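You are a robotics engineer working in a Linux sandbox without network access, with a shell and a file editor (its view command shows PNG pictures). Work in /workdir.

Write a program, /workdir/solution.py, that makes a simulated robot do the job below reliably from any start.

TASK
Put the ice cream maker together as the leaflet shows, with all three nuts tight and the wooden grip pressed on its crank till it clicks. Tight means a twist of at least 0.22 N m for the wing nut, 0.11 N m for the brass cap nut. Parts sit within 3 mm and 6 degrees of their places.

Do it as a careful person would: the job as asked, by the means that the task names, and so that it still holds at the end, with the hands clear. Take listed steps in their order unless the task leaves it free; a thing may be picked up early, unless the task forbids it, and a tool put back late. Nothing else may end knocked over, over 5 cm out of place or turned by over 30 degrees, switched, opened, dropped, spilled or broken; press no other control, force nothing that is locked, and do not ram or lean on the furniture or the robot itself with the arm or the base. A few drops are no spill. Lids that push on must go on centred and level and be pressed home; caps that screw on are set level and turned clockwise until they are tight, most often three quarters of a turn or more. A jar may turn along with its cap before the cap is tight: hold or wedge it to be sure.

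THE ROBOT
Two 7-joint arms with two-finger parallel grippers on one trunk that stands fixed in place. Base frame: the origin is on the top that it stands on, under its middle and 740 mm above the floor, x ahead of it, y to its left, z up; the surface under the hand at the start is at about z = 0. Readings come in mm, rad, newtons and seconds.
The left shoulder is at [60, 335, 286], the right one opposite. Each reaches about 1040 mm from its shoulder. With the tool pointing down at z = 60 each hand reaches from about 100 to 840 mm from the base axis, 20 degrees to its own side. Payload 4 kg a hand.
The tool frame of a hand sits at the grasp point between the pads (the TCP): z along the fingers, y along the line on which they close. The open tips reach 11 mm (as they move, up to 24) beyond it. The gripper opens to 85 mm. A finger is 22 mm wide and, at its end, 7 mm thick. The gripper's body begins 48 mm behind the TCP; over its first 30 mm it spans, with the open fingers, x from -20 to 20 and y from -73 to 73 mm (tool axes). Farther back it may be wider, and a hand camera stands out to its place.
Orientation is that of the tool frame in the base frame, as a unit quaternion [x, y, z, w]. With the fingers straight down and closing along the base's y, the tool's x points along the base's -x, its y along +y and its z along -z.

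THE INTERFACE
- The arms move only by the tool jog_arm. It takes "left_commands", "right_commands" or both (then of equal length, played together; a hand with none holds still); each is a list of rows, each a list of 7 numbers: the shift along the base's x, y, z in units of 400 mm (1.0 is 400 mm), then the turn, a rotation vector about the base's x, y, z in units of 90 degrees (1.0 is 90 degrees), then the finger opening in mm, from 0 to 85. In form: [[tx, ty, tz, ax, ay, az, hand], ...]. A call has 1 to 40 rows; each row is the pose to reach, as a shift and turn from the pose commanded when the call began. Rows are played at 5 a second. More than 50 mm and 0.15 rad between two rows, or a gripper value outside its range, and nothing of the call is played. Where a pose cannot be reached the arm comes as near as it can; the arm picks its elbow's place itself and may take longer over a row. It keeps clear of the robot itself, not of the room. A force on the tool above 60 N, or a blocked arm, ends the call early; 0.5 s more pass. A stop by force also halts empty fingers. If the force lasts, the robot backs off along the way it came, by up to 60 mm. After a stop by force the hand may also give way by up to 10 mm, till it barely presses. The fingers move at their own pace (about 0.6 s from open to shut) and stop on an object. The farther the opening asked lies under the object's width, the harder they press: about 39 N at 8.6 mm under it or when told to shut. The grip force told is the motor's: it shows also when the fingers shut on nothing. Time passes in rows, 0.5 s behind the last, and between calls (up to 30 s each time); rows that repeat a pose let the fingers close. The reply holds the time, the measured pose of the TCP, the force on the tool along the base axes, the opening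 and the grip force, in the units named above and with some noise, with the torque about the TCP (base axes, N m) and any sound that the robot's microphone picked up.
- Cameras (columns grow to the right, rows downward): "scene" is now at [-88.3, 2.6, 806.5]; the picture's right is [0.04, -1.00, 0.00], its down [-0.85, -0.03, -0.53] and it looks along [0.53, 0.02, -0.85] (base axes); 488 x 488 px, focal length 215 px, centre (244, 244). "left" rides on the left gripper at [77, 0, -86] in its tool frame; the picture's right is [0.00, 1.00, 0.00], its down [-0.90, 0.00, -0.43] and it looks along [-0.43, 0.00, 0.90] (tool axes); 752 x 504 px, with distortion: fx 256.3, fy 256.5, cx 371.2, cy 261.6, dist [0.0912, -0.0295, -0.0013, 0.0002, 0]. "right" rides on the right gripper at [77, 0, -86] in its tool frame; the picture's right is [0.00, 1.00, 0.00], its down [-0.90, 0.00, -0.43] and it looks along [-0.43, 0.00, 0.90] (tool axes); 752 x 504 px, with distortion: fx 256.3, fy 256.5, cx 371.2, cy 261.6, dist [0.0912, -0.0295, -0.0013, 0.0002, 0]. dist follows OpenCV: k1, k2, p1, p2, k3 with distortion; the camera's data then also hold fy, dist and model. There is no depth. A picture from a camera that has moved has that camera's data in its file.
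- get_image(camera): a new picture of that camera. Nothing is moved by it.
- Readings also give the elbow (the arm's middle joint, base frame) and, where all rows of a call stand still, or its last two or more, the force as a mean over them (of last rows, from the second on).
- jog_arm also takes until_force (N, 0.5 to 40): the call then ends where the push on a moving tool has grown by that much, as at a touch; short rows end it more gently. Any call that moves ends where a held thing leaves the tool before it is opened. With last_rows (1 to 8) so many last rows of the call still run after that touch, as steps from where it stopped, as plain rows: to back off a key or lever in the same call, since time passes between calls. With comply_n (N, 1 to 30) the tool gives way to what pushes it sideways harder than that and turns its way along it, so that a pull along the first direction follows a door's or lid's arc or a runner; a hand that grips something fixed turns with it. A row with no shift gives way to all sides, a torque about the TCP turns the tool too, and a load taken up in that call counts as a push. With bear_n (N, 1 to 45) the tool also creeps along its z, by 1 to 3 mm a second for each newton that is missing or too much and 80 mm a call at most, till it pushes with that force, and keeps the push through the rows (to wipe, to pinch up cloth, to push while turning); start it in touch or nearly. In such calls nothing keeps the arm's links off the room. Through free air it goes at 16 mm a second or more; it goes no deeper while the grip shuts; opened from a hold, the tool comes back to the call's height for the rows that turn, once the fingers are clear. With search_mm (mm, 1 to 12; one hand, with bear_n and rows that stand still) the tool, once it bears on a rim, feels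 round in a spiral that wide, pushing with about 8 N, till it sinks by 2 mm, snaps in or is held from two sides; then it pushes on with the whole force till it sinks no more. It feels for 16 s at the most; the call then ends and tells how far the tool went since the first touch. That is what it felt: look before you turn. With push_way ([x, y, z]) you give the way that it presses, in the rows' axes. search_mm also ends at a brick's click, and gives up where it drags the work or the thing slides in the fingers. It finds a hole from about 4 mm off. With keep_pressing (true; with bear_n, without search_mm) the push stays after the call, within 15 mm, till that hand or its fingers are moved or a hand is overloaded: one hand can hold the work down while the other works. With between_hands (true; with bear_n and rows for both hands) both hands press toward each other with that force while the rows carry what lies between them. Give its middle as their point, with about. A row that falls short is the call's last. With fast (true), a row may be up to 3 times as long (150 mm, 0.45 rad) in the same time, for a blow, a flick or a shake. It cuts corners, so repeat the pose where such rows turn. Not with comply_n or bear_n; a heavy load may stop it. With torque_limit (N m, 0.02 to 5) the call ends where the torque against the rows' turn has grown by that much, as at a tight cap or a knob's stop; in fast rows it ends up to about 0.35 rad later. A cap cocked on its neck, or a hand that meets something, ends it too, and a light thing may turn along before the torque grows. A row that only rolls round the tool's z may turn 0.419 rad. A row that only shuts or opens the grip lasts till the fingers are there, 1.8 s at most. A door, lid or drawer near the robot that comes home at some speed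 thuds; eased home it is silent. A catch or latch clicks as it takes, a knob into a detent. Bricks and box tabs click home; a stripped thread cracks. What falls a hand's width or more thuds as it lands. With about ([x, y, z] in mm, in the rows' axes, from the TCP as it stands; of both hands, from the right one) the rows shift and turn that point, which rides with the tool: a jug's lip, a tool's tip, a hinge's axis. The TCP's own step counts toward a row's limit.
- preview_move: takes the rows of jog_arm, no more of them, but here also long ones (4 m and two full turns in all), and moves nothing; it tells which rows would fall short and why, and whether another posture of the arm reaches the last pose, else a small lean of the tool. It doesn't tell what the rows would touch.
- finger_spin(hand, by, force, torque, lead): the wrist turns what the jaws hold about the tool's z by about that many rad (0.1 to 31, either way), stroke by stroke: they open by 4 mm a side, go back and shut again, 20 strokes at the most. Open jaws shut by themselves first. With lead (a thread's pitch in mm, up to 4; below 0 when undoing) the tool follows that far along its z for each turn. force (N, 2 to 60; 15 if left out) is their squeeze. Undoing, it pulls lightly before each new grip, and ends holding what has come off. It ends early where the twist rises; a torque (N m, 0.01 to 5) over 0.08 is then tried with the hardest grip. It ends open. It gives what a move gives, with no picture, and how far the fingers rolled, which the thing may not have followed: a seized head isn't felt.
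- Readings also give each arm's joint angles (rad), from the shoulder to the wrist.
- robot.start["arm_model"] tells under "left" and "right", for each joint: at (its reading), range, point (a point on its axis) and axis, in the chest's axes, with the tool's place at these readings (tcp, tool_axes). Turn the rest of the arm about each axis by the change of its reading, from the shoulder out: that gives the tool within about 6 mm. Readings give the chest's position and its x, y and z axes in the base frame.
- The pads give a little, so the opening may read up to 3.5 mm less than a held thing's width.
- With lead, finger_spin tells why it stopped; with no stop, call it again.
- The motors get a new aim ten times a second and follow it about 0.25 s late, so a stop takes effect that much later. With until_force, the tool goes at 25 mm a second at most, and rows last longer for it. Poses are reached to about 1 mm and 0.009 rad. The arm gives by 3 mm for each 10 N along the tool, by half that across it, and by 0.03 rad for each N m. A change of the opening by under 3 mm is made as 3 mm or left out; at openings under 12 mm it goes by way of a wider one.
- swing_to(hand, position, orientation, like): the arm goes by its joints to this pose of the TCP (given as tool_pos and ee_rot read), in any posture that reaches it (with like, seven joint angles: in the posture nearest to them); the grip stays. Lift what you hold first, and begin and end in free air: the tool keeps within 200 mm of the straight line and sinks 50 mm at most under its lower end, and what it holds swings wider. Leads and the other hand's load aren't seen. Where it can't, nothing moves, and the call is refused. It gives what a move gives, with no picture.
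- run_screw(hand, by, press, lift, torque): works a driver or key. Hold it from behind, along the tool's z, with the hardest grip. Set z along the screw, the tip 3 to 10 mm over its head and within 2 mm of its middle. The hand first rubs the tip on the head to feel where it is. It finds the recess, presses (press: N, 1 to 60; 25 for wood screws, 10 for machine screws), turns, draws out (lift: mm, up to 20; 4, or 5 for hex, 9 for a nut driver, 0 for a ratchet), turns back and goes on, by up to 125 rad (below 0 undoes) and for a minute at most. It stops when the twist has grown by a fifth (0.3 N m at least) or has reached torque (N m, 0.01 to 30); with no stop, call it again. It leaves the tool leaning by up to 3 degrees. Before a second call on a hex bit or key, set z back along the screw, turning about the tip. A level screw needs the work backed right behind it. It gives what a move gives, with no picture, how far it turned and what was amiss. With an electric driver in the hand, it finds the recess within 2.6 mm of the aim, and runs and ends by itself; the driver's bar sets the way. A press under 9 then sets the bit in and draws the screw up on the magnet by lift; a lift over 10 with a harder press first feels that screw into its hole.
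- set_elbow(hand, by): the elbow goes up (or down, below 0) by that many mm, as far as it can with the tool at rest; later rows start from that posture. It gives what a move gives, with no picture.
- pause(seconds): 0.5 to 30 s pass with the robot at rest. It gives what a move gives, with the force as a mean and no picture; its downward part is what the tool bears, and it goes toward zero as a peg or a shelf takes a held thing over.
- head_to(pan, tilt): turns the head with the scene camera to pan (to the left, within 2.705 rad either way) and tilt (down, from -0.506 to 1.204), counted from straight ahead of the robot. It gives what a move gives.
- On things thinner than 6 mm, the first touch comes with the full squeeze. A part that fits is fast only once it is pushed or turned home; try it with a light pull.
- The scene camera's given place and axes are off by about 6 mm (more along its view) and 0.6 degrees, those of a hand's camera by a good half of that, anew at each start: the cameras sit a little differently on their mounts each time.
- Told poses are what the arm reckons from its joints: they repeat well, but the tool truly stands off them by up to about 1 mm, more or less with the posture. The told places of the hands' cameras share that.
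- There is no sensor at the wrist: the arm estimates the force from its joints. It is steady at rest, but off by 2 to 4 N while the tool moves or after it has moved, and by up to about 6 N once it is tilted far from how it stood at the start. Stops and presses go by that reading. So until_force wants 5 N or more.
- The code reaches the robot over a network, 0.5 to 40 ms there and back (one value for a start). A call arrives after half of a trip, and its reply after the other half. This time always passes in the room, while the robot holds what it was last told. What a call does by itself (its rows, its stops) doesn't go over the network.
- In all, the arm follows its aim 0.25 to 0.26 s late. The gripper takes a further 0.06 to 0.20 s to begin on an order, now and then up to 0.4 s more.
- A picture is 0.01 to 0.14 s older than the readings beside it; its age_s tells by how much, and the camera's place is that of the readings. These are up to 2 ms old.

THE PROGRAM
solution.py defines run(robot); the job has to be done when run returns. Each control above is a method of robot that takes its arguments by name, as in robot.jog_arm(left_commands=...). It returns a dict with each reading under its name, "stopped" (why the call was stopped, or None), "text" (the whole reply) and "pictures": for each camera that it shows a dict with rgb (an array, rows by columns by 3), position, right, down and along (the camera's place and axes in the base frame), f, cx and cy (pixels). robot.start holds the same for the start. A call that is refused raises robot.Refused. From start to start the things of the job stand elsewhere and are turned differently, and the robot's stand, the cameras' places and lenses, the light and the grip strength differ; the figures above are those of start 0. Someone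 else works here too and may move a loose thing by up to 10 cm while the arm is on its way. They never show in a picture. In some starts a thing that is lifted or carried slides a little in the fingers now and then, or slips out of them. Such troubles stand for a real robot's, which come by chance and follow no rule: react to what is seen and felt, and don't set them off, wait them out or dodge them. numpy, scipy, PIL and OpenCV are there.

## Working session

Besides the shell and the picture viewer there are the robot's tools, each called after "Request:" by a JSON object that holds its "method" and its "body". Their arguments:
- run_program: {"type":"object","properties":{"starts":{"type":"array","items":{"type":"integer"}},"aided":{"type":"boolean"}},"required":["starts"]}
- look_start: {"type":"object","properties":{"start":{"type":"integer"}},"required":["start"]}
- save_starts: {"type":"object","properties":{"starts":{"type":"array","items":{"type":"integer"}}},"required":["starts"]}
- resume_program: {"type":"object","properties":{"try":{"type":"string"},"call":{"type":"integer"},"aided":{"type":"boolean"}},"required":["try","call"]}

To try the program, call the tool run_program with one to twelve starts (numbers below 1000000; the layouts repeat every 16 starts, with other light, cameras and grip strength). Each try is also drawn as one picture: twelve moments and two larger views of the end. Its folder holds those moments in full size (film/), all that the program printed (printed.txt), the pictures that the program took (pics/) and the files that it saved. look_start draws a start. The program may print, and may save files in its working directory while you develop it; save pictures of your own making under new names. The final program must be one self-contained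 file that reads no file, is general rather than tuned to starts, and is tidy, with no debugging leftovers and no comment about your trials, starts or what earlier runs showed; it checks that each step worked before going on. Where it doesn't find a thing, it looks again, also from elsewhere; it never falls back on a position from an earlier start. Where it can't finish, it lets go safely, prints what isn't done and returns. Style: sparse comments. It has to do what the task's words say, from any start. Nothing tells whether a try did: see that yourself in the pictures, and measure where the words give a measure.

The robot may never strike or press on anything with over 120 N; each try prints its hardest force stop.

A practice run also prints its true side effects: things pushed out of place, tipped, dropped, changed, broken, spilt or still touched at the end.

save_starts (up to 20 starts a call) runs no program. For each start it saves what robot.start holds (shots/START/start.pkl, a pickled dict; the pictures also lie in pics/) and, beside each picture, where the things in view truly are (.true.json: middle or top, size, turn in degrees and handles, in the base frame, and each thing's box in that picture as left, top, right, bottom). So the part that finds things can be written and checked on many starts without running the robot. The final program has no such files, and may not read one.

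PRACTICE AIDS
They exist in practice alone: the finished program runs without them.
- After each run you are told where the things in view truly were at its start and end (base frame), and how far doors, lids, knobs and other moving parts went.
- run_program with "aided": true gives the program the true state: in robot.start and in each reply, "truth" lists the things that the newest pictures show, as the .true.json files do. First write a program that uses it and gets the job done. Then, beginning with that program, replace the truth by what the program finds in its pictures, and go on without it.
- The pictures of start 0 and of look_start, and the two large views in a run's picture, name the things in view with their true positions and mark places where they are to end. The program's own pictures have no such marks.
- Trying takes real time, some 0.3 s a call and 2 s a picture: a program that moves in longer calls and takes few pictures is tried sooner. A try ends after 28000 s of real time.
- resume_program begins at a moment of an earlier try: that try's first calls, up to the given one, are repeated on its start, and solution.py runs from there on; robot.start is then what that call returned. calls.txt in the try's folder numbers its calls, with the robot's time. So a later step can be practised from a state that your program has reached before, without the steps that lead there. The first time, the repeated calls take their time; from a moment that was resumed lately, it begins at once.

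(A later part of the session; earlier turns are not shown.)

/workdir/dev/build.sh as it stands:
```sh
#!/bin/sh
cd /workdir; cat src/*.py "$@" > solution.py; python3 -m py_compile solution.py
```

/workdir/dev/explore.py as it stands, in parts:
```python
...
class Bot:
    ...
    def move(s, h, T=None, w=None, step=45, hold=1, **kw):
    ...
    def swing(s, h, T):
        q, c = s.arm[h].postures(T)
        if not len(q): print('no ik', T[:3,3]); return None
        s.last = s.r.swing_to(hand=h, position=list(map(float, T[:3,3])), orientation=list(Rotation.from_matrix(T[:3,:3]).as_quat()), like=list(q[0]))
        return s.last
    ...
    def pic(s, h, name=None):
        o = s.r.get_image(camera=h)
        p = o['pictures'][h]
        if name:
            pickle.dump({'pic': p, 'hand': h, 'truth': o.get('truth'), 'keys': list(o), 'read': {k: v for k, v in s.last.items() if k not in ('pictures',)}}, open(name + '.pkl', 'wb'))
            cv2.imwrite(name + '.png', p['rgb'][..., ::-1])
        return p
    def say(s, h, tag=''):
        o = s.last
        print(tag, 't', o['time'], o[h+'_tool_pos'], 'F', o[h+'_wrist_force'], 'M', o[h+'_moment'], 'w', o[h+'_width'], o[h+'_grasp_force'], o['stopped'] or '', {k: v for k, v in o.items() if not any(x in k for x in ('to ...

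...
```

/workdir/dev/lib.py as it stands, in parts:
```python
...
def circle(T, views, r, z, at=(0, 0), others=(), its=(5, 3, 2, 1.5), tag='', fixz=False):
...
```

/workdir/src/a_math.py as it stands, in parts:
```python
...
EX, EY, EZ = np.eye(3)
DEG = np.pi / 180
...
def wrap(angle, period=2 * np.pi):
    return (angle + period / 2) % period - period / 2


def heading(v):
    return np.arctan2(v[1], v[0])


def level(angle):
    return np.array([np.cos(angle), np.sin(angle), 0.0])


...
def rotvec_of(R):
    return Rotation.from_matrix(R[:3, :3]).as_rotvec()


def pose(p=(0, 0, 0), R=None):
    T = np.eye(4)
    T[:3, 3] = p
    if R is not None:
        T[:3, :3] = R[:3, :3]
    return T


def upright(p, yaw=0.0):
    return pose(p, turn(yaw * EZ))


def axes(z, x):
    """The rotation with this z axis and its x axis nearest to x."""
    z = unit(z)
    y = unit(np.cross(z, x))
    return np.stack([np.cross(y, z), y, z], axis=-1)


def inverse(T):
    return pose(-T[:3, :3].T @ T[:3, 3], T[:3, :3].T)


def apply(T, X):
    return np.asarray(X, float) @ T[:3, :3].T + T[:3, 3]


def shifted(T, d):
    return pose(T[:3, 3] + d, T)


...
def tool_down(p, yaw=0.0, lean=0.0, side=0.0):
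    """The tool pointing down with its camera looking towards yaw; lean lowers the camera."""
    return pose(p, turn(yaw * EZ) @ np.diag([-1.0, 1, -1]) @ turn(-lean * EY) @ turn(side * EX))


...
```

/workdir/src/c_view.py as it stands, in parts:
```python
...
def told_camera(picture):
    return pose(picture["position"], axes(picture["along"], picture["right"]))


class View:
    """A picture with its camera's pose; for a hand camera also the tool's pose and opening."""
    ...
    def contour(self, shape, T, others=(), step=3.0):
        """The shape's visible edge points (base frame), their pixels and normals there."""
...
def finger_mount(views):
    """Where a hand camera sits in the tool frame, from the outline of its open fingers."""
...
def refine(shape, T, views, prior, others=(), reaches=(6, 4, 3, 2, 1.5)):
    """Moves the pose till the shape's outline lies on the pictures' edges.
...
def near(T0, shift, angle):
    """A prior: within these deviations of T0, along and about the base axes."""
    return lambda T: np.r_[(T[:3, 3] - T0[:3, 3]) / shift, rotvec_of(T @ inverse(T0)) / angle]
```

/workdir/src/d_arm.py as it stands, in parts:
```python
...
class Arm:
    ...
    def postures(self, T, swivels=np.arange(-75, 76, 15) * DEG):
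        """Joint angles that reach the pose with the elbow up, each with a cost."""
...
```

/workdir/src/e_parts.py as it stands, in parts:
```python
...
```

```bash
cd /workdir && cat src/d_arm.py src/e_parts.py dev/lib.py dev/mont.py dev/explore.py; cat /tmp/x1.py
```

```text
# ---------------------------------------------------------------- arms

def spin(axis, angles):
    return turn(np.multiply.outer(angles, axis))


def zyz(R):
    return (np.arctan2(R[:, 1, 2], R[:, 0, 2]), np.arccos(np.clip(R[:, 2, 2], -1, 1)),
            np.arctan2(R[:, 2, 1], -R[:, 2, 0]))


class Arm:
    """Kinematics of one arm, for choosing postures."""

    def __init__(self, model, chest):
        self.at = np.array(model["at"])
        self.point = np.array(model["point"]) + chest
        self.axis = unit(model["axis"])
        self.low, self.high = np.array(model["range"]).T
        self.tool = pose(np.array(model["tcp"]) + chest, np.array(model["tool_axes"]).T)
        tools, joints, ways = self.forward(np.zeros((1, 7)))
        self.rest = tools[0, :3, :3]
        self.sign = np.sign(ways[0].sum(1))
        self.shoulder = np.r_[joints[0, 0, :2], joints[0, 1, 2]]
        self.upper, self.fore, self.hand = np.diff(np.r_[joints[0, [1, 3, 5], 2], tools[0, 2, 3]])

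    def forward(self, q):
        """Tool poses, joint places and joint axes for rows of joint angles."""
        R, t = np.tile(np.eye(3), (len(q), 1, 1)), np.zeros((len(q), 3))
        joints, ways = [], []
        for i in range(7):
            joints.append(R @ self.point[i] + t)
            ways.append(R @ self.axis[i])
            R = R @ spin(self.axis[i], q[:, i] - self.at[i])
            t = joints[-1] - R @ self.point[i]
        T = np.tile(np.eye(4), (len(q), 1, 1))
        T[:, :3, :3], T[:, :3, 3] = R @ self.tool[:3, :3], R @ self.tool[:3, 3] + t
        return T, np.stack(joints, 1), np.stack(ways, 1)

    def postures(self, T, swivels=np.arange(-75, 76, 15) * DEG):
        """Joint angles that reach the pose with the elbow up, each with a cost."""
        swivel, shoulder_flip, wrist_flip = grid(swivels, [0, 1], [0, 1]).T
        wrist = np.tile(T[:3, 3] - self.hand * T[:3, 2] - self.shoulder, (len(swivel), 1))
        if not 215 < norm(wrist[0]) < self.upper + self.fore + 5:
            return np.zeros((0, 7)), np.zeros(0)
        for _ in range(3):
            d = np.minimum(norm(wrist), self.upper + self.fore - 0.5)[:, None]
            n = unit(wrist)
            up = unit(EZ - n * n[:, 2:])
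            ahead = (d * d + self.upper ** 2 - self.fore ** 2) / (2 * d)
            out = np.cos(swivel)[:, None] * up + np.sin(swivel)[:, None] * np.cross(n, up)
            elbow = ahead * n + np.sqrt(np.maximum(self.upper ** 2 - ahead ** 2, 1)) * out
            e1, e2 = unit(elbow), unit(d * n - elbow)
            R = axes(e1, e2)
            bend = np.arccos(np.clip(np.sum(e1 * e2, 1), -1, 1))
            rest = (R @ spin(EY, bend)).transpose(0, 2, 1) @ T[:3, :3] @ self.rest.T
            q = np.stack([*zyz(R), bend, *zyz(rest)], 1)
            for first, flip in ((0, shoulder_flip), (4, wrist_flip)):
                q[:, [first, first + 2]] += np.pi * flip[:, None]
                q[:, first + 1] *= 1 - 2 * flip
            q = wrap(q * self.sign)
            error = self.forward(q)[0][:, :3, 3] - T[:3, 3]
            wrist = wrist - error
        room = np.minimum(q - self.low, self.high - q)
        good = (norm(error) < 4) & (room.min(1) > 0.04) & (q[:, 3] > 0.25)
        cost = (np.sum(np.maximum(0.45 - room, 0) ** 2, 1) * 8 + 0.8 * swivel ** 2
                + 0.06 * np.sum(q[:, [0, 2, 4]] ** 2, 1) + 6 * np.maximum(0.7 - q[:, 3], 0) ** 2
                + 4 * np.maximum(0.35 - np.abs(q[:, 5]), 0) + 0.3 * wrist_flip)
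        order = np.flatnonzero(good)[np.argsort(cost[good])]
        return q[order], cost[order]

    def follow(self, q, T):
        """The posture nearest to q that reaches the pose, or None."""
        tool = self.forward(q[None])[0][0]
        far, angle = gap(T, tool)
        steps = int(far / 40 + angle / 0.2) + 1
        weight = np.array([1, 1, 1, 300, 300, 300.0])
        for k in [*range(steps, 0, -1), 1, 1, 1]:
            tools, joints, ways = self.forward(q[None])
            miss = np.r_[T[:3, 3] - tools[0, :3, 3], rotvec_of(T[:3, :3] @ tools[0, :3, :3].T)] * weight
            J = np.c_[np.cross(ways[0], tools[0, :3, 3] - joints[0]), ways[0]].T * weight[:, None]
            free = np.clip(np.minimum(q - self.low, self.high - q) / 0.3, 0.15, 1)
            step = free * (J.T @ np.linalg.solve(J * free @ J.T + 30 * np.eye(6), miss / k))
            q = np.clip(q + step, self.low + 0.02, self.high - 0.02)
        far, angle = gap(T, self.forward(q[None])[0][0])
        return q if far < 1 and angle < 0.01 and q[3] > 0.15 else None


# ---------------------------------------------------------------- the parts
# Each has its z along its axis, upwards as assembled, and its origin at its underside.

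STUD_X, STUD_TOP, RIM_Z, LUG_Z = 110.0, 207.0, 160.0, 180.0


def both_sides(*solids):
    return [s * [k, 1, 1] for s in solids for k in (1, -1)]


def plate(corners, half):
    return np.array([(x, y, z) for x, z in corners for y in (-half, half)], float)


PAIL = Shape([lathe((84, 0), (100, RIM_Z), sides=48),
              *both_sides(box(94, 124, -16, 16, 166, LUG_Z),
                          lathe((4, LUG_Z), (4, STUD_TOP), sides=16, at=(STUD_X, 0)))],
             [ring(88, RIM_Z, 48)])
CAN = Shape([lathe((50, 0), (50, 145), sides=48)], [ring(47.8, 145, 48)])
DASHER = Shape([lathe((1.5, 0), (3.5, 3), (3.5, 10), sides=12), lathe((5, 10), (5, 184.5), sides=16),
                box(-3.8, 3.8, -3.8, 3.8, 184.5, 196.5),
                lathe((2.8, 196.5), (2.8, 207), sides=12),
                *[box(-43, 43, -1.5, 1.5, z - 3, z + 3) for z in (13.5, 48.3, 83.3)],
                *[box(-2, 2, -38, 38, z - 3, z + 3) for z in (14, 115.7)],
                *[box(-2.7, 2.7, y - 3.5, y + 3.5, 12, 119) for y in (-40.5, 40.5)]])
LID = Shape([lathe((53, 0), (53, 11), sides=48), lathe((14.5, 11), (14.5, 26))], [ring(5.5, 26)])
FRAME = Shape([box(-102, 102, -11, 11, 0, 10), lathe((17.5, 0), (17.5, 22)),
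               *both_sides(lathe((15, 0), (15, 11), at=(STUD_X, 0)))],
              [ring(5.5, 22), *both_sides(ring(4.6, 11, at=(STUD_X, 0)))])
WING_NUT = Shape([lathe((8.5, 0), (8.5, 15), sides=24),
                  *both_sides(plate([(8, 2.5), (10.5, 2.8), (19.4, 16.3), (18, 24), (11.2, 23), (8, 15.5)], 1.7))],
                 [ring(4, 15, 16)], [ring(4, 0, 16)])
CRANK = Shape([box(-11, 11, -11, 11, 0, 12), box(11, 75, -8, 8, 0, 8), lathe((4, 8), (4, 33), (3, 36), sides=16, at=(65, 0))],
              [np.array([(4.3, 4.3, 12), (-4.3, 4.3, 12), (-4.3, -4.3, 12), (4.3, -4.3, 12)])])
CAP_NUT = Shape([lathe((11.5, 0), (11.5, 14)), lathe((12, 14), (11, 17), (7, 19.2), (0.1, 20))])
GRIP = Shape([lathe((10.3, 0), (10.3, 28)), lathe((10.3, 28), (12.5, 33), (13.3, 38), (11.8, 44), (7, 49))],
             undersides=[ring(4.5, 0, 16)])

import glob, pickle, json, sys, os, time
for _f in sorted(glob.glob('/workdir/src/*.py')):
    exec(compile(open(_f).read(), _f, 'exec'))
sys.path.insert(0, '/workdir/dev')
from mont import mont
np.set_printoptions(precision=2, suppress=True, linewidth=200)

def draw(view, items, crop=None, s=3, others=(), half=None, raw=False):
    if crop is None and half:
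        c = view.project(apply(items[0][1], (items[0][0].points.max(0)+items[0][0].points.min(0))/2)); crop = [int(c[0]-half), int(c[1]-half), int(c[0]+half), int(c[1]+half)]
    if crop is None: crop = [0, 0, *view.size]
    M = np.array([[s, 0, -s*crop[0]+(s-1)/2], [0, s, -s*crop[1]+(s-1)/2]], float)
    im = cv2.warpAffine(view.rgb[..., ::-1], M, (int(s*(crop[2]-crop[0])), int(s*(crop[3]-crop[1]))), flags=cv2.INTER_CUBIC)
    if raw: return im
    for k, (shape, T) in enumerate(items):
        X, uv, n = view.contour(shape, T, others, step=max(1.0, 5/s))
        for u in uv @ M[:, :2].T + M[:, 2]:
            cv2.circle(im, tuple((u*16).astype(int).tolist()), 14, [(255,255,0),(255,0,255),(0,255,255),(0,0,255)][k%4], -1, cv2.LINE_AA, 4)
    return im

_m = {}
def loadv(run, name, hand=None):
    z = pickle.load(open(f'/workdir/runs/{run}/{name}.pkl', 'rb')); p = z['pic']; r = z['read']
    cam = told_camera(p)
    h = hand or min(HANDS, key=lambda h: norm(cam[:3, 3] - r[h + '_tool_pos']))
    if (run, h) not in _m:
        vs = []
        for f in sorted(glob.glob(f'/workdir/runs/{run}/pics/*_{h}.png'))[:5]:
            q = json.load(open(f[:-3] + 'json')); q['rgb'] = cv2.imread(f)[..., ::-1].copy(); vs.append(View(q, np.eye(4)))
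        _m[run, h] = finger_mount(vs)
    tool = cam @ inverse(pose([76.8, 0, -86.5 if h == 'left' else -86.95], axes([-0.4305, 0, 0.9025], EY)))
    return View(p, tool @ _m[run, h], tool, r[h + '_width'])
def free(T0): return near(T0, 30, 1)
def flat(T): return np.r_[T[:2, 2] / 0.002]
def each_solid(shape, T, views, its=(4, 3, 2, 1.5, 1.5)):
    """Fit shift and scale per solid to check dimensions."""
    for i, so in enumerate(shape.solids):
        c = (so.max(0) + so.min(0)) / 2; x = np.r_[0, 0, 0, 0, 0, 0.]; half = (so.max(0) - so.min(0)) / 2
        rest = [(Shape([s for j, s in enumerate(shape.solids) if j != i]), T)] if len(shape.solids) > 1 else []
        for reach in its:
            sh = Shape([c + x[:3] + (so - c) * (1 + x[3:] / half)]); seen = []
            for v in views:
                X, uv, n = v.contour(sh, T, rest, step=1.5)
                if len(X) < 3: continue
                s = np.arange(-reach, reach + .01, .125); e = v.edge(uv[:, None] + s[:, None] * n[:, None], n[:, None]); k = e.argmax(1)
                ok = (k > 0) & (k < len(s) - 1) & (e.max(1) > 0.015)
                seen.append((v, ((apply(inverse(T), X) - c - x[:3]) / (1 + x[3:] / half))[ok], (uv + s[k][:, None] * n)[ok], n[ok]))
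            x = least_squares(lambda x: np.concatenate([np.sum((v.project(apply(T, c + x[:3] + X * (1 + x[3:] / half))) - uv) * n, 1) for v, X, uv, n in seen] + [x * .1]), x, loss='cauchy', f_scale=.5).x
            x[3:] = np.maximum(x[3:], -0.8 * half)
        print(i, 'lo', c + x[:3] - half - x[3:], 'hi', c + x[:3] + half + x[3:], ' was', c - half, c + half)

def circle(T, views, r, z, at=(0, 0), others=(), its=(5, 3, 2, 1.5), tag='', fixz=False):
    x = np.array([at[0], at[1], z, r], float); a = np.arange(90) * 4 * DEG; u = np.c_[np.cos(a), np.sin(a), 0 * a]
    for reach in its:
        seen = []
        for v in views:
            X = apply(T, x[:3] + x[3] * u); uv = v.project(X); n = unit(np.roll(uv, 1, 0) - np.roll(uv, -1, 0))[:, ::-1] * [1, -1]
            s = np.arange(-reach, reach + .01, .125); e = v.edge(uv[:, None] + s[:, None] * n[:, None], n[:, None]); k = e.argmax(1)
            ok = (k > 0) & (k < len(s) - 1) & (e.max(1) > 0.012) & v.shows(X, others)
            seen.append((v, u[ok], (uv + s[k][:, None] * n)[ok], n[ok]))
        o = least_squares(lambda x: np.concatenate([np.sum((v.project(apply(T, x[:3] + x[3] * u)) - uv) * n, 1) for v, u, uv, n in seen] + [[(x[2] - z) * (100 if fixz else .1)]]), x, loss='cauchy', f_scale=.5); x = o.x
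    print(tag, 'circle xy', x[:2], 'z %.1f r %.2f' % (x[2], x[3]), 'n', len(o.fun), 'med %.2f' % np.median(np.abs(o.fun)))
import sys, cv2, numpy as np
def mont(files, crop=None, s=1.0, cols=3, out='/tmp/m.png'):
    ims=[]
    for f in files:
        i=cv2.imread(f) if isinstance(f,str) else f
        if crop: i=i[crop[1]:crop[3],crop[0]:crop[2]]
        i=cv2.resize(i,None,fx=s,fy=s,interpolation=cv2.INTER_CUBIC if s>1 else cv2.INTER_AREA)
        if isinstance(f,str): cv2.putText(i,f.split('/')[-1][:-4],(4,16),0,0.55,(0,255,255),1)
        ims.append(i)
    H=max(i.shape[0] for i in ims); W=max(i.shape[1] for i in ims)
    ims=[np.pad(i,((0,H-i.shape[0]),(0,W-i.shape[1]),(0,0))) for i in ims]
    while len(ims)%cols: ims.append(ims[0]*0)
    cv2.imwrite(out,np.vstack([np.hstack(ims[r:r+cols]) for r in range(0,len(ims),cols)]))
if __name__=='__main__':
    crop=None if sys.argv[1]=='-' else list(map(int,sys.argv[1].split(',')))
    mont(sys.argv[4:],crop,float(sys.argv[2]),int(sys.argv[3]))
import pickle
class Bot:
    def __init__(s, robot):
        s.r = robot; s.last = robot.start; s.w = {h: 85. for h in HANDS}
        s.arm = {h: Arm(robot.start['arm_model'][h], robot.start['chest position']) for h in HANDS} if 'arm_model' in robot.start else {h: Arm(pickle.load(open('/workdir/shots/0/start.pkl','rb'))['arm_model'][h], [0,0,285.8]) for h in HANDS}
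    def T(s, h):
        return pose(s.last[h + '_tool_pos'], Rotation.from_quat(s.last[h + '_ee_rot']).as_matrix())
    def move(s, h, T=None, w=None, step=45, hold=1, **kw):
        A = s.T(h); T = A if T is None else T
        if w is not None: s.w[h] = w
        rv = rotvec_of(T @ inverse(A)); d = T[:3,3] - A[:3,3]
        n = int(min(39,max(1, np.ceil(norm(d) / step), np.ceil(norm(rv) / 0.14))))
        rows = [[*(d * k / n / 400), *(rv * k / n / (np.pi / 2)), s.w[h]] for k in range(1, n + 1)]
        rows += [rows[-1]] * hold
        s.last = s.r.jog_arm(**{h + '_commands': rows}, **kw)
        return s.last
    def swing(s, h, T):
        q, c = s.arm[h].postures(T)
        if not len(q): print('no ik', T[:3,3]); return None
        s.last = s.r.swing_to(hand=h, position=list(map(float, T[:3,3])), orientation=list(Rotation.from_matrix(T[:3,:3]).as_quat()), like=list(q[0]))
        return s.last
    def via(s, h, T, safe=330):
        A = s.T(h)
        if A[2,3] < safe - 5:
            for z in range(safe, int(A[2,3]), -40):
                U = pose([A[0,3], A[1,3], z], A)
                if len(s.arm[h].postures(U)[0]): s.move(h, U); break
        for z in range(max(safe, int(T[2,3])), int(T[2,3]) - 1, -40):
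            U = pose([T[0,3], T[1,3], z], T)
            if len(s.arm[h].postures(U)[0]):
                s.swing(h, U); s.move(h, T); return s.move(h, T)
        print('unreachable', T[:3,3])
    def pic(s, h, name=None):
        o = s.r.get_image(camera=h)
        p = o['pictures'][h]
        if name:
            pickle.dump({'pic': p, 'hand': h, 'truth': o.get('truth'), 'keys': list(o), 'read': {k: v for k, v in s.last.items() if k not in ('pictures',)}}, open(name + '.pkl', 'wb'))
            cv2.imwrite(name + '.png', p['rgb'][..., ::-1])
        return p
    def say(s, h, tag=''):
        o = s.last
        print(tag, 't', o['time'], o[h+'_tool_pos'], 'F', o[h+'_wrist_force'], 'M', o[h+'_moment'], 'w', o[h+'_width'], o[h+'_grasp_force'], o['stopped'] or '', {k: v for k, v in o.items() if not any(x in k for x in ('tool_pos','ee_rot','wrist_force','_moment','_width','grasp_force','joint','elbow','chest','head','truth','pictures','text','time','stopped'))} or '')

def look_at(target, az, el, dist):
    az, el = az * DEG, el * DEG
    a = level(az) * np.cos(el) - EZ * np.sin(el)
    return pose(np.asarray(target) - a * dist, axes(a, level(az + np.pi / 2))) @ inverse(NOMINAL_MOUNT)
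def tr(b, name):
    b.last = {**b.last, **b.r.get_image(camera='scene')}
    print('   TRUTH', [(t['centre'], t['yaw'], t['tilt'], t['foot_top_z']) for t in b.last['truth'] if t['name'] == name])
P = np.array([346, -64, 0.])
def run(robot):
    b = Bot(robot)
    b.move('right', tool_down([450, -330, 400]))
    h = 'left'
    C = np.array([152.8, 159.3, 153]); az = -60 * DEG
    G = tool_down(C + 49 * level(az) + [0, 0, 2], az + np.pi / 2)
    b.swing(h, shifted(G, [0, 0, 150])); b.move(h, w=30, hold=3); b.move(h, G); b.move(h, G); b.say(h, 'at can')
    b.move(h, w=0, hold=3); b.say(h, 'grip'); b.pic(h, 'can_a')
    b.move(h, shifted(G, [0, 0, 220]), step=25); b.say(h, 'lift'); b.pic(h, 'can_b'); tr(b, 'cream can')
    U = tool_down(P + 49 * level(az) + [0, 0, 375], az + np.pi / 2)
    b.move(h, U, step=30); b.pic(h, 'can_c')
    b.move(h, shifted(U, [0, 0, -190]), step=30); b.move(h, shifted(U, [0, 0, -190])); b.say(h, 'low'); b.pic(h, 'can_d'); tr(b, 'cream can')
    b.move(h, shifted(U, [0, 0, -230]), step=4, until_force=8); b.say(h, 'down'); tr(b, 'cream can')
    b.move(h, w=25, hold=3); b.move(h, U); tr(b, 'cream can'); b.move(h, w=85, hold=2); b.pic(h, 'can_e')
    # dasher
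    a = level(5 * DEG); D = pose([346.9, 107.5, 32], axes(a, [0.07, -0.7, 0.71]))
    G = tool_down(apply(D, [0, 0, 165]), 185 * DEG, 40 * DEG); G = shifted(G, -10 * G[:3, 2])
    b.via(h, shifted(G, -60 * G[:3, 2])); b.move(h, w=35, hold=2); b.move(h, G); b.move(h, G); b.say(h, 'at dasher')
    b.move(h, w=0, hold=3); b.say(h, 'grip'); b.pic(h, 'dash_a')
    b.move(h, shifted(G, [0, 0, 300]), step=25); b.say(h, 'lift'); b.pic(h, 'dash_b'); tr(b, 'dasher')
    H = inverse(G) @ D
    best = None
    for y in range(0, 360, 15):
        U = upright(P + [0, 0, 215], y * DEG) @ inverse(H); V = shifted(U, [0, 0, -195])
        c1, c2 = b.arm[h].postures(U)[1], b.arm[h].postures(V)[1]
        if len(c1) and len(c2) and abs(wrap(heading(U[:, 2]) - 135 * DEG, np.pi)) > 0.7 and (best is None or c1[0] + c2[0] < best[0]): best = (c1[0] + c2[0], y, U)
    U = best[2]; print(best[:2], U[:3, 2])
    b.swing(h, shifted(U, [0, 0, 30])); b.move(h, U); b.say(h, 'over'); b.pic(h, 'dash_c'); tr(b, 'dasher')
    b.move(h, shifted(U, [0, 0, -40])); b.pic(h, 'dash_d'); tr(b, 'dasher')
    b.move(h, shifted(U, [0, 0, -170]), step=8, until_force=8); b.say(h, 'down'); tr(b, 'dasher')
    b.move(h, shifted(U, [0, 0, -210]), step=4, until_force=8); b.say(h, 'down'); b.pic(h, 'dash_e'); tr(b, 'dasher')
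    b.move(h, w=30, hold=3); b.pic(h, 'dash_f'); tr(b, 'dasher')
    b.move(h, shifted(b.T(h), -80 * U[:3, 2])); tr(b, 'dasher')
```

View /workdir/start0/pics/000_scene.png

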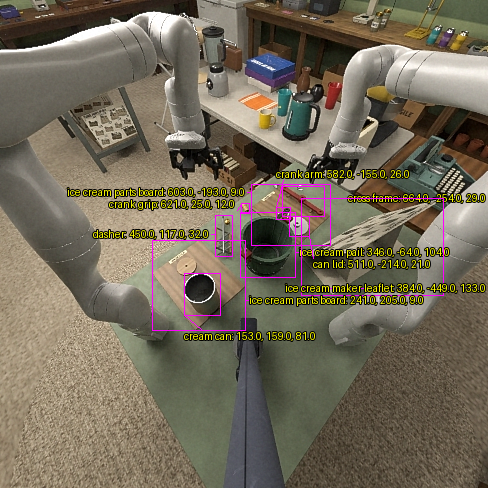

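```bash
cd /workdir && ls runs runs/007_start0 pics shots/0 shots/0/pics && python3 dev/mont.py - 0.7 3 runs/007_start0/can_[a-d].png runs/007_start0/dash_[a-e].png; cat shots/0/pics/*scene*.true.json | head -c 5000
```

```text
pics:

runs:
002_start0
003_start0
005_start0
005_start22
005_start3
006_start2
007_start0

runs/007_start0:
calls.txt
can_a.pkl
can_a.png
can_b.pkl
can_b.png
can_c.pkl
can_c.png
can_d.pkl
can_d.png
can_e.pkl
can_e.png
dash_a.pkl
dash_a.png
dash_b.pkl
dash_b.png
dash_c.pkl
dash_c.png
dash_d.pkl
dash_d.png
dash_e.pkl
dash_e.png
dash_f.pkl
dash_f.png
film
film.png
pics
printed.txt
solution.py

shots/0:
pics
start.pkl

shots/0/pics:
000_left.json
000_left.png
000_left.true.json
000_right.json
000_right.png
000_right.true.json
000_scene.json
000_scene.png
000_scene.true.json
{"time_s": 0.0, "things": [{"name": "ice cream pail", "centre": [346.0, -64.0, 104.0], "size": [248.0, 200.0, 207.0], "yaw": 135.0, "tilt": 0, "foot_top_z": [0.0, 207.0], "box": [240, 212, 295, 277]}, {"name": "cream can", "centre": [153.0, 159.0, 81.0], "size": [100.0, 100.0, 145.0], "yaw": 58.0, "tilt": 0, "foot_top_z": [8.0, 153.0], "box": [184, 273, 220, 315]}, {"name": "dasher", "centre": [450.0, 117.0, 32.0], "size": [86.0, 88.0, 207.0], "yaw": 95.0, "tilt": 90, "foot_top_z": [-29.0, 94.0], "box": [215, 215, 232, 256]}, {"name": "can lid", "centre": [511.0, -214.0, 21.0], "size": [106.0, 106.0, 26.0], "yaw": 135.0, "tilt": 0, "foot_top_z": [8.0, 34.0], "box": [289, 216, 309, 236]}, {"name": "cross frame", "centre": [664.0, -254.0, 29.0], "size": [248.0, 33.0, 22.0], "yaw": -135.0, "tilt": 0, "foot_top_z": [18.0, 41.0], "box": [282, 186, 324, 216]}, {"name": "crank arm", "centre": [582.0, -155.0, 26.0], "size": [86.0, 22.0, 36.0], "yaw": 135.0, "tilt": 0, "foot_top_z": [8.0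, 44.0], "box": [276, 207, 290, 219]}, {"name": "wing nut", "centre": [779.0, -137.0, 9.0], "size": [39.0, 17.0, 24.0], "yaw": -24.0, "tilt": 90, "foot_top_z": [-2.0, 19.0]}, {"name": "wing nut", "centre": [764.0, -258.0, 8.0], "size": [39.0, 17.0, 24.0], "yaw": 5.0, "tilt": 90, "foot_top_z": [0.0, 17.0]}, {"name": "brass cap nut", "centre": [533.0, 106.0, 10.0], "size": [24.0, 24.0, 20.0], "yaw": -73.0, "tilt": 0, "foot_top_z": [0.0, 20.0]}, {"name": "crank grip", "centre": [621.0, 25.0, 12.0], "size": [26.0, 26.0, 49.0], "yaw": 113.0, "tilt": 86, "foot_top_z": [-8.0, 32.0], "box": [241, 203, 249, 213]}, {"name": "ice cream maker leaflet", "centre": [384.0, -449.0, 133.0], "size": [420.0, 193.0, 265.0], "yaw": 122.0, "tilt": 0, "foot_top_z": [0.0, 265.0], "box": [301, 198, 443, 295]}, {"name": "ice cream parts board", "centre": [603.0, -193.0, 9.0], "size": [240.0, 300.0, 18.0], "yaw": 135.0, "tilt": 0, "foot_top_z": [0.0, 18.0], "box": [251, 184, 330, 245]}, {"name": "ice cream parts board", "centre": [241.0, 205.0, 9.0], "size": [240.0, 300.0, 19.0], "yaw": 134.0, "tilt": 0, "foot_top_z": [0.0, 19.0], "box": [152, 240, 245, 330]}]}
```

View /tmp/m.png

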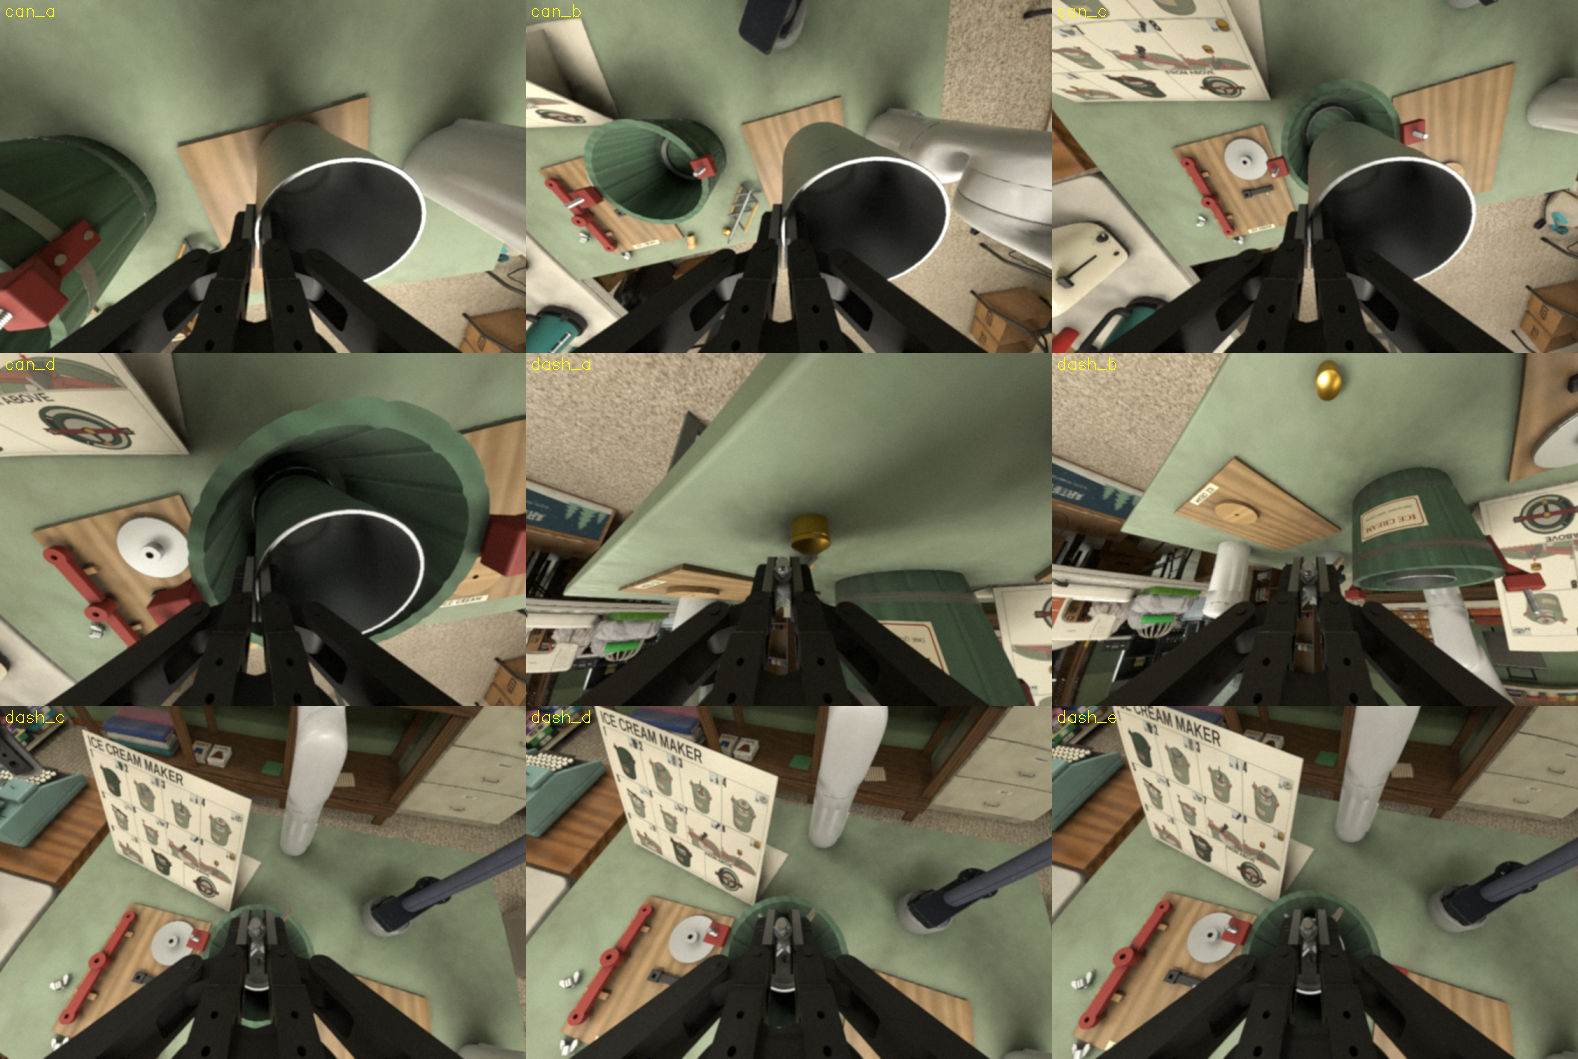

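```bash
cd /workdir && cat runs/007_start0/printed.txt | cut -c1-260; ls runs/003_start0 runs/006_start2
```

```text
at can t 9.3 [178.2, 115.8, 155.3] F [-0.4, 2.1, -1.5] M [-0.33, -0.07, 0.19] w 30.0 0.2  
grip t 11.0 [178.2, 115.9, 155.3] F [-1.1, 2.6, -0.6] M [-0.35, -0.14, 0.2] w 2.9 34.7  {'left_mean force': [-0.9, 2.44, -0.8], 'right_mean force': [-1.9, 1.19, 0.32]}
lift t 13.5 [176.9, 118.0, 375.0] F [-0.6, 0.7, -3.4] M [-0.31, -0.26, 0.02] w 2.4 33.4  
   TRUTH [([153.0, 159.0, 299.0], 54.0, 1, [226.0, 372.0])]
low t 19.3 [370.5, -106.8, 184.6] F [-0.3, -1.1, -2.3] M [0.1, -0.22, 0.03] w 2.4 33.5  
   TRUTH [([346.0, -65.0, 109.0], 55.0, 1, [36.0, 182.0])]
down t 21.4 [371.0, -106.7, 164.1] F [0.3, -0.6, -2.5] M [0.06, -0.04, 0.08] w 2.4 33.6 stopped in row 8 (left hand): the force on the tool changed by as much as was asked; the commanded pose now lies on the row's line, as far along as the tool got 
   TRUTH [([347.0, -65.0, 89.0], 54.0, 0, [16.0, 161.0])]
   TRUTH [([347.0, -65.0, 89.0], 54.0, 0, [16.0, 161.0])]
unreachable [556.0960378  125.80228176  85.62311102]
at dasher t 33.7 [518.3, 121.7, 40.1] F [-0.1, 3.4, -0.2] M [-0.32, 0.12, 0.37] w 35.5 0.1  
grip t 35.4 [518.2, 121.8, 39.9] F [-0.1, 3.2, 0.0] M [-0.31, 0.12, 0.37] w 10.0 38.9  {'left_mean force': [-0.1, 3.28, -0.05], 'right_mean force': [-1.88, 1.15, 0.34]}
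lift t 38.3 [518.1, 122.6, 201.2] F [2.1, 1.5, -0.9] M [0.0, 0.02, 0.09] w 10.0 38.4  {'left hand out of reach, approached as far as the arm can': 'row 7 (row 7: joint 6 at its end (1 is at the shoulder); short by 13.0 mm and 0.0 rad)'}
   TRUTH [([450.0, 116.0, 192.0], 92.0, 88, [126.0, 257.0])]
(np.float64(0.1283485390445165), 105) [-0.37993779 -0.66518521 -0.64278761]
over t 46.7 [349.5, -57.4, 385.9] F [-1.8, -1.5, -2.3] M [0.1, -0.14, 0.09] w 9.6 38.7  
   TRUTH [([344.0, -67.0, 318.0], -76.0, 4, [210.0, 425.0])]
   TRUTH [([345.0, -67.0, 278.0], -76.0, 4, [171.0, 385.0])]
down t 49.8 [349.6, -57.9, 320.5] F [-1.2, 1.0, 0.6] M [0.13, -0.1, 0.01] w 9.6 38.7 stopped in row 5 (left hand): the force on the tool changed by as much as was asked; the commanded pose now lies on the row's line, as far along as the tool got 
   TRUTH [([344.0, -67.0, 252.0], -76.0, 4, [145.0, 359.0])]
down t 50.8 [349.9, -57.6, 320.5] F [-0.9, 1.7, -2.8] M [-0.31, 0.02, 0.0] w 9.6 38.5 stopped in row 3 (left hand): the force on the tool changed by as much as was asked; the commanded pose now lies on the row's line, as far along as the tool got 
   TRUTH [([344.0, -67.0, 252.0], -76.0, 4, [145.0, 359.0])]
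   TRUTH [([364.0, 22.0, 165.0], -6.0, 91, [118.0, 213.0])]
   TRUTH [([364.0, 22.0, 165.0], -6.0, 91, [118.0, 213.0])]
runs/003_start0:
calls.txt
can0.pkl
can0.png
can1.pkl
can1.png
cap1.pkl
cap1.png
crank1.pkl
crank1.png
crank2.pkl
crank2.png
dash0.pkl
dash0.png
dash1.pkl
dash1.png
dash2.pkl
dash2.png
dashtop0.pkl
dashtop0.png
dashtop1.pkl
dashtop1.png
film
film.png
frame1.pkl
frame1.png
grip2.pkl
grip2.png
lid0.pkl
lid0.png
lid1.pkl
lid1.png
pail0.pkl
pail0.png
pail1.pkl
pail1.png
pics
printed.txt
solution.py
stud0.pkl
stud0.png
stud1.pkl
stud1.png

runs/006_start2:
calL.pkl
calL.png
calR.pkl
calR.png
calls.txt
cap0.pkl
cap0.png
cap1.pkl
cap1.png
crank0.pkl
crank0.png
crank1.pkl
crank1.png
film
film.png
frame0.pkl
frame0.png
frame1.pkl
frame1.png
grip0.pkl
grip0.png
grip1.pkl
grip1.png
hand0.pkl
hand0.png
hand1.pkl
hand1.png
hand2.pkl
hand2.png
hand3.pkl
hand3.png
hand4.pkl
hand4.png
lid0.pkl
lid0.png
lid1.pkl
lid1.png
pail0.pkl
pail0.png
pail1.pkl
pail1.png
pail2.pkl
pail2.png
pail3.pkl
pail3.png
pics
printed.txt
solution.py
stud0.pkl
stud0.png
stud1.pkl
stud1.png
stud2.pkl
stud2.png
wingA0.pkl
wingA0.png
wingA1.pkl
wingA1.png
wingA2.pkl
wingA2.png
wingA3.pkl
wingA3.png
wingA4.pkl
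wingA4.png
wingA5.pkl
wingA5.png
```

```bash
cd /workdir && python3 -c "
import pickle,numpy as np
s=pickle.load(open('shots/0/start.pkl','rb'))
print(s['arm_model']['left']['range']); print([k for k in s]); print(s['text'][:1500])
"; cat runs/007_start0/calls.txt | cut -c1-150 | head -60; python3 dev/mont.py - 0.7 3 runs/003_start0/can0.png runs/003_start0/can1.png runs/007_start0/can_e.png runs/003_start0/stud0.png runs/003_start0/dashtop0.png runs/006_start2/wingA0.png
```

```text
[[-3.05433, 3.05433], [-2.19911, 2.19911], [-3.05433, 3.05433], [0.03491, 2.53073], [-3.05433, 3.05433], [-2.04204, 2.04204], [-3.05433, 3.05433]]
['stopped', 'text', 'time', 'left_tool_pos', 'left_ee_rot', 'left_wrist_force', 'left_moment', 'left_width', 'left_grasp_force', 'left_joint angles', 'left_elbow', 'right_tool_pos', 'right_ee_rot', 'right_wrist_force', 'right_moment', 'right_width', 'right_grasp_force', 'right_joint angles', 'right_elbow', 'chest position', 'chest axes', 'head pan, tilt', 'pictures', 'arm_model']
time: 0.0
left_tool_pos: [432.7, 155.5, 363.4]
left_ee_rot: [0.0, 1.0, 0.0, 0.0]
left_wrist_force: [0.0, 0.0, 0.0]
left_moment: [0.0, 0.0, 0.0]
left_width: 85.2
left_grasp_force: 0.1
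left_joint angles: [0.093, 0.269, -0.468, 1.393, 0.12, 1.508, 2.588]
left_elbow: [169.0, 326.0, 692.0]
right_tool_pos: [481.5, -252.8, 306.1]
right_ee_rot: [0.001, 1.0, 0.0, -0.001]
right_wrist_force: [0.0, 0.0, 0.0]
right_moment: [0.0, 0.0, 0.0]
right_width: 85.2
right_grasp_force: 0.0
right_joint angles: [-0.41, 0.426, -0.885, 1.485, 0.33, 1.388, 2.648]
right_elbow: [212.0, -404.0, 671.0]
chest position: [-0.0, 0.1, 285.8]
chest axes: [[1.0, -0.0002, 0.0], [0.0002, 1.0, 0.0], [0.0, 0.0, 1.0]]
head pan, tilt: [0.037, 1.018]
1 1.3 s jog_arm
2 5.0 s swing_to
3 6.9 s jog_arm
4 8.4 s jog_arm
5 9.3 s jog_arm
6 11.0 s jog_arm
7 11.0 s get_image
8 13.5 s jog_arm
9 13.5 s get_image
10 13.5 s get_image
11 16.2 s jog_arm
12 16.2 s get_image
13 18.4 s jog_arm
14 19.3 s jog_arm
15 19.3 s get_image
16 19.3 s get_image
17 21.4 s jog_arm
18 21.4 s get_image
19 23.2 s jog_arm
20 24.9 s jog_arm
21 24.9 s get_image
22 26.6 s jog_arm
23 26.6 s get_image
24 28.1 s jog_arm
25 32.8 s jog_arm
26 33.7 s jog_arm
27 35.4 s jog_arm
28 35.4 s get_image
29 38.3 s jog_arm
30 38.3 s get_image
31 38.3 s get_image
32 45.8 s swing_to
33 46.7 s jog_arm
34 46.7 s get_image
35 46.8 s get_image
36 47.7 s jog_arm
37 47.7 s get_image
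38 47.7 s get_image
39 49.8 s jog_arm
40 49.8 s get_image
41 50.8 s jog_arm
42 50.8 s get_image
43 50.9 s get_image
44 52.6 s jog_arm
45 52.6 s get_image
46 52.6 s get_image
47 53.7 s jog_arm
48 53.7 s get_image
```

View /tmp/m.png

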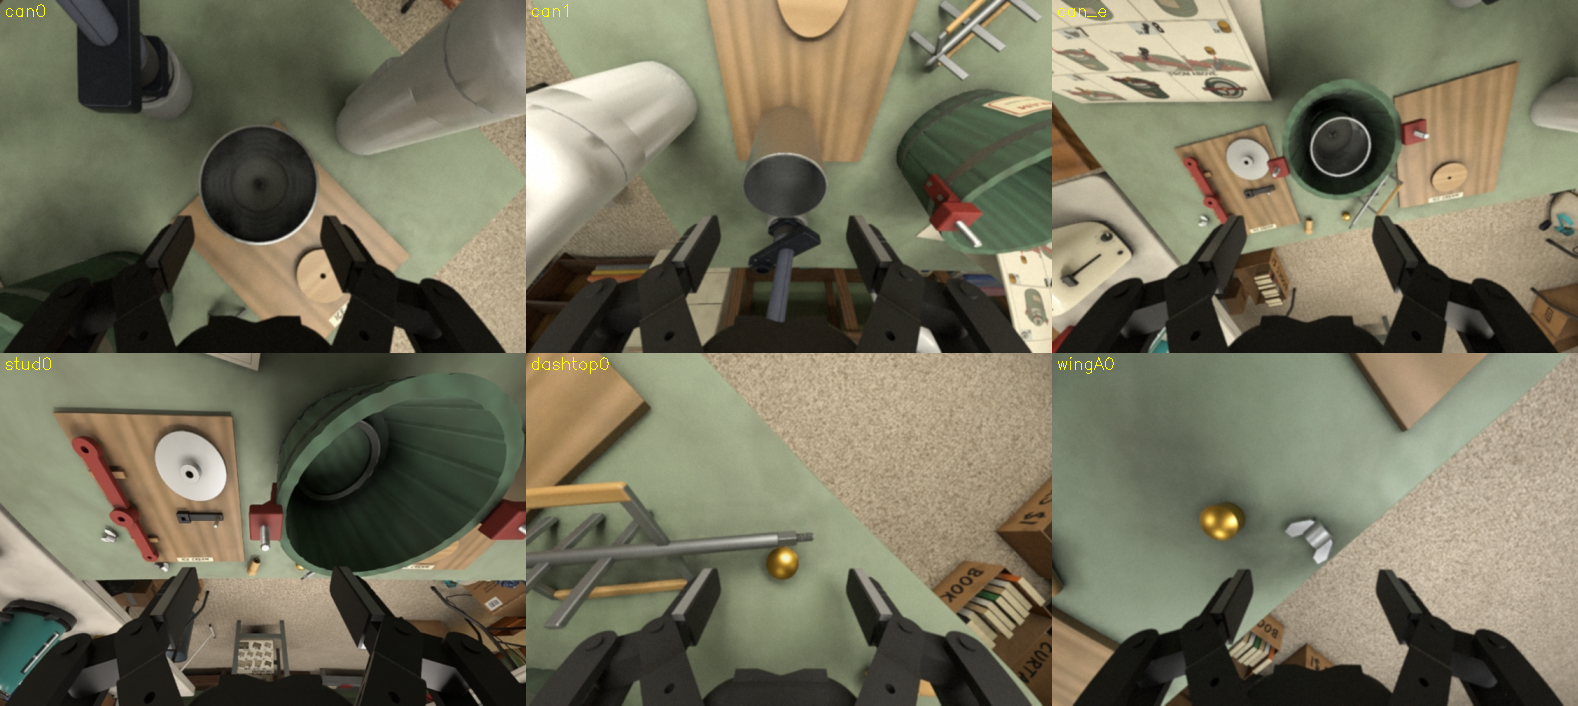

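```bash
cd /workdir && cat >> dev/explore.py <<'EOF'

TOLD = {'left': pose([76.8, 0, -86.5], axes([-0.4305, 0, 0.9025], EY)), 'right': pose([76.8, 0, -86.95], axes([-0.4305, 0, 0.9025], EY))}
MOUNT = {}
np.set_printoptions(precision=2, suppress=True, linewidth=200)
def calibrate(b, h):
    MOUNT[h] = finger_mount([View(b.pic(h), np.eye(4)) for _ in range(2)])
    print('MOUNT', h, np.round(MOUNT[h][:3, 3], 3).tolist(), np.round(rotvec_of(MOUNT[h]), 5).tolist())
def view(b, h, name=None):
    p = b.pic(h, name); tool = told_camera(p) @ inverse(TOLD[h])
    return View(p, tool @ MOUNT[h], tool, b.last[h + '_width'])
def tr(b, name):
    t = b.r.get_image(camera='scene')['truth']
    t = [t for t in t if t['name'] == name]
    print('   TRUTH', name, [(t['centre'], t['yaw'], t['tilt'], t['foot_top_z']) for t in t]); return t
def show(tag, T):
    print('  ', tag, T[:3, 3], 'z', T[:3, 2].round(3), 'yaw %.1f' % (heading(T[:3, 0]) / DEG))
def overlay(v, items, name, s=2):
    im = cv2.resize(v.rgb[..., ::-1], None, fx=s, fy=s, interpolation=cv2.INTER_CUBIC)
    for shape, T in items:
        for u in v.contour(shape, T)[1] * s + (s - 1) / 2:
            cv2.circle(im, tuple(np.round(u).astype(int).tolist()), 1, (255, 255, 0), -1)
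    cv2.imwrite(name + '.png', im)
def fit(shape, T, views, shift=8, angle=0.1, others=(), reaches=(6, 4, 3, 2, 1.5)):
    return refine(shape, T, views, near(T, np.array(shift), np.array(angle)), others, reaches)
def best_of(b, h, options):
    """options: list of lists of poses; all must be reachable"""
    best = None
    for i, Ts in enumerate(options):
        cs = [b.arm[h].postures(T)[1] for T in Ts]
        if all(len(c) for c in cs):
            c = sum(c[0] for c in cs)
            if best is None or c < best[0]: best = (c, i)
    return best[1]
def back(T, d): return shifted(T, -d * T[:3, 2])
def up(T, d): return shifted(T, [0, 0, d])
P = np.array([346.3, -64.3, 0.])
EOF
cat > /tmp/x2.py <<'EOF'
def run(robot):
    b = Bot(robot); h = 'left'
    calibrate(b, 'left'); calibrate(b, 'right')
    a = level(5 * DEG); D = pose([346.9, 107.5, 32], axes(a, [0.07, -0.7, 0.71]))
    G = tool_down(apply(D, [0, 0, 138]) + [0, 0, 12], 185 * DEG)
    b.swing(h, up(G, 200)); b.move(h, up(G, 100)); v = view(b, h, 'd0'); D = fit(DASHER, D, [v]); show('dasher', D); overlay(v, [(DASHER, D)], 'o0')
    G = tool_down(apply(D, [0, 0, 138]) + [0, 0, 12], heading(-D[:, 2]))
    b.move(h, w=35, hold=2); b.move(h, G); b.move(h, G); b.move(h, w=0, hold=3); b.say(h, 'grip')
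    H = inverse(b.T(h)) @ D
    b.move(h, up(G, 230), step=25); v = view(b, h, 'd1'); D = fit(DASHER, v.tool @ H, [v]); show('lifted', D); overlay(v, [(DASHER, D)], 'o1'); tr(b, 'dasher')
    S = tool_down([395, 190, G[2, 3] + 9], -40 * DEG)
    b.swing(h, up(S, 230)); b.move(h, up(S, 15)); b.move(h, up(S, -15), step=5, until_force=6); b.say(h, 'put')
    D = b.T(h) @ H
    b.move(h, w=35, hold=3); b.move(h, up(S, 100)); v = view(b, h, 'd2'); D = fit(DASHER, D, [v]); show('staged', D); overlay(v, [(DASHER, D)], 'o2'); tr(b, 'dasher')
    pitch = np.arcsin(D[2, 2])
    G = back(tool_down(apply(D, [0, 0, 165]), heading(-D[:, 2]), -55 * DEG), 12)
    b.swing(h, up(back(G, 50), 60)); b.move(h, back(G, 50)); v = view(b, h, 'd3'); D = fit(DASHER, D, [v]); show('before', D); overlay(v, [(DASHER, D)], 'o3')
    G = back(tool_down(apply(D, [0, 0, 165]), heading(-D[:, 2]), -55 * DEG), 12)
    b.move(h, G); b.move(h, G); b.move(h, w=0, hold=3); b.say(h, 'grip')
    H = inverse(b.T(h)) @ D
    b.move(h, up(G, 260), step=25); b.say(h, 'lift'); v = view(b, h, 'd4'); D = fit(DASHER, v.tool @ H, [v]); show('lifted', D); overlay(v, [(DASHER, D)], 'o4'); tr(b, 'dasher')
    H = inverse(v.tool) @ D
    ys = [y for y in range(0, 360, 15) if abs(wrap(heading((upright(P, y * DEG) @ inverse(H))[:, 2]) - 135 * DEG, np.pi)) > 0.8]
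    y = ys[best_of(b, h, [[upright(P + [0, 0, z], y * DEG) @ inverse(H) for z in (230, 18)] for y in ys])] * DEG
    U = upright(P + [0, 0, 200], y) @ inverse(H)
    b.swing(h, up(U, 30))
    for k in range(2):
        b.move(h, upright(P + [0, 0, 175], y) @ inverse(H)); v = view(b, h, 'd5'); D = fit(DASHER, v.tool @ H, [v]); show('over', D); overlay(v, [(DASHER, D)], 'o5'); tr(b, 'dasher')
        H = inverse(v.tool) @ D
    U = upright(P, y) @ inverse(H)
    b.move(h, up(U, 175)); b.move(h, up(U, 35), step=8, until_force=8); b.say(h, 'down'); tr(b, 'dasher'); v = view(b, h, 'd6')
    b.move(h, up(U, 5), step=4, until_force=8); b.say(h, 'down'); show('rest', b.T(h) @ H); tr(b, 'dasher')
    b.move(h, w=30, hold=3); tr(b, 'dasher')
    b.move(h, back(b.T(h), 80)); tr(b, 'dasher'); b.move(h, w=85, hold=3); view(b, h, 'd7')
EOF
dev/build.sh dev/explore.py /tmp/x2.py
```

```text
(no output)
```

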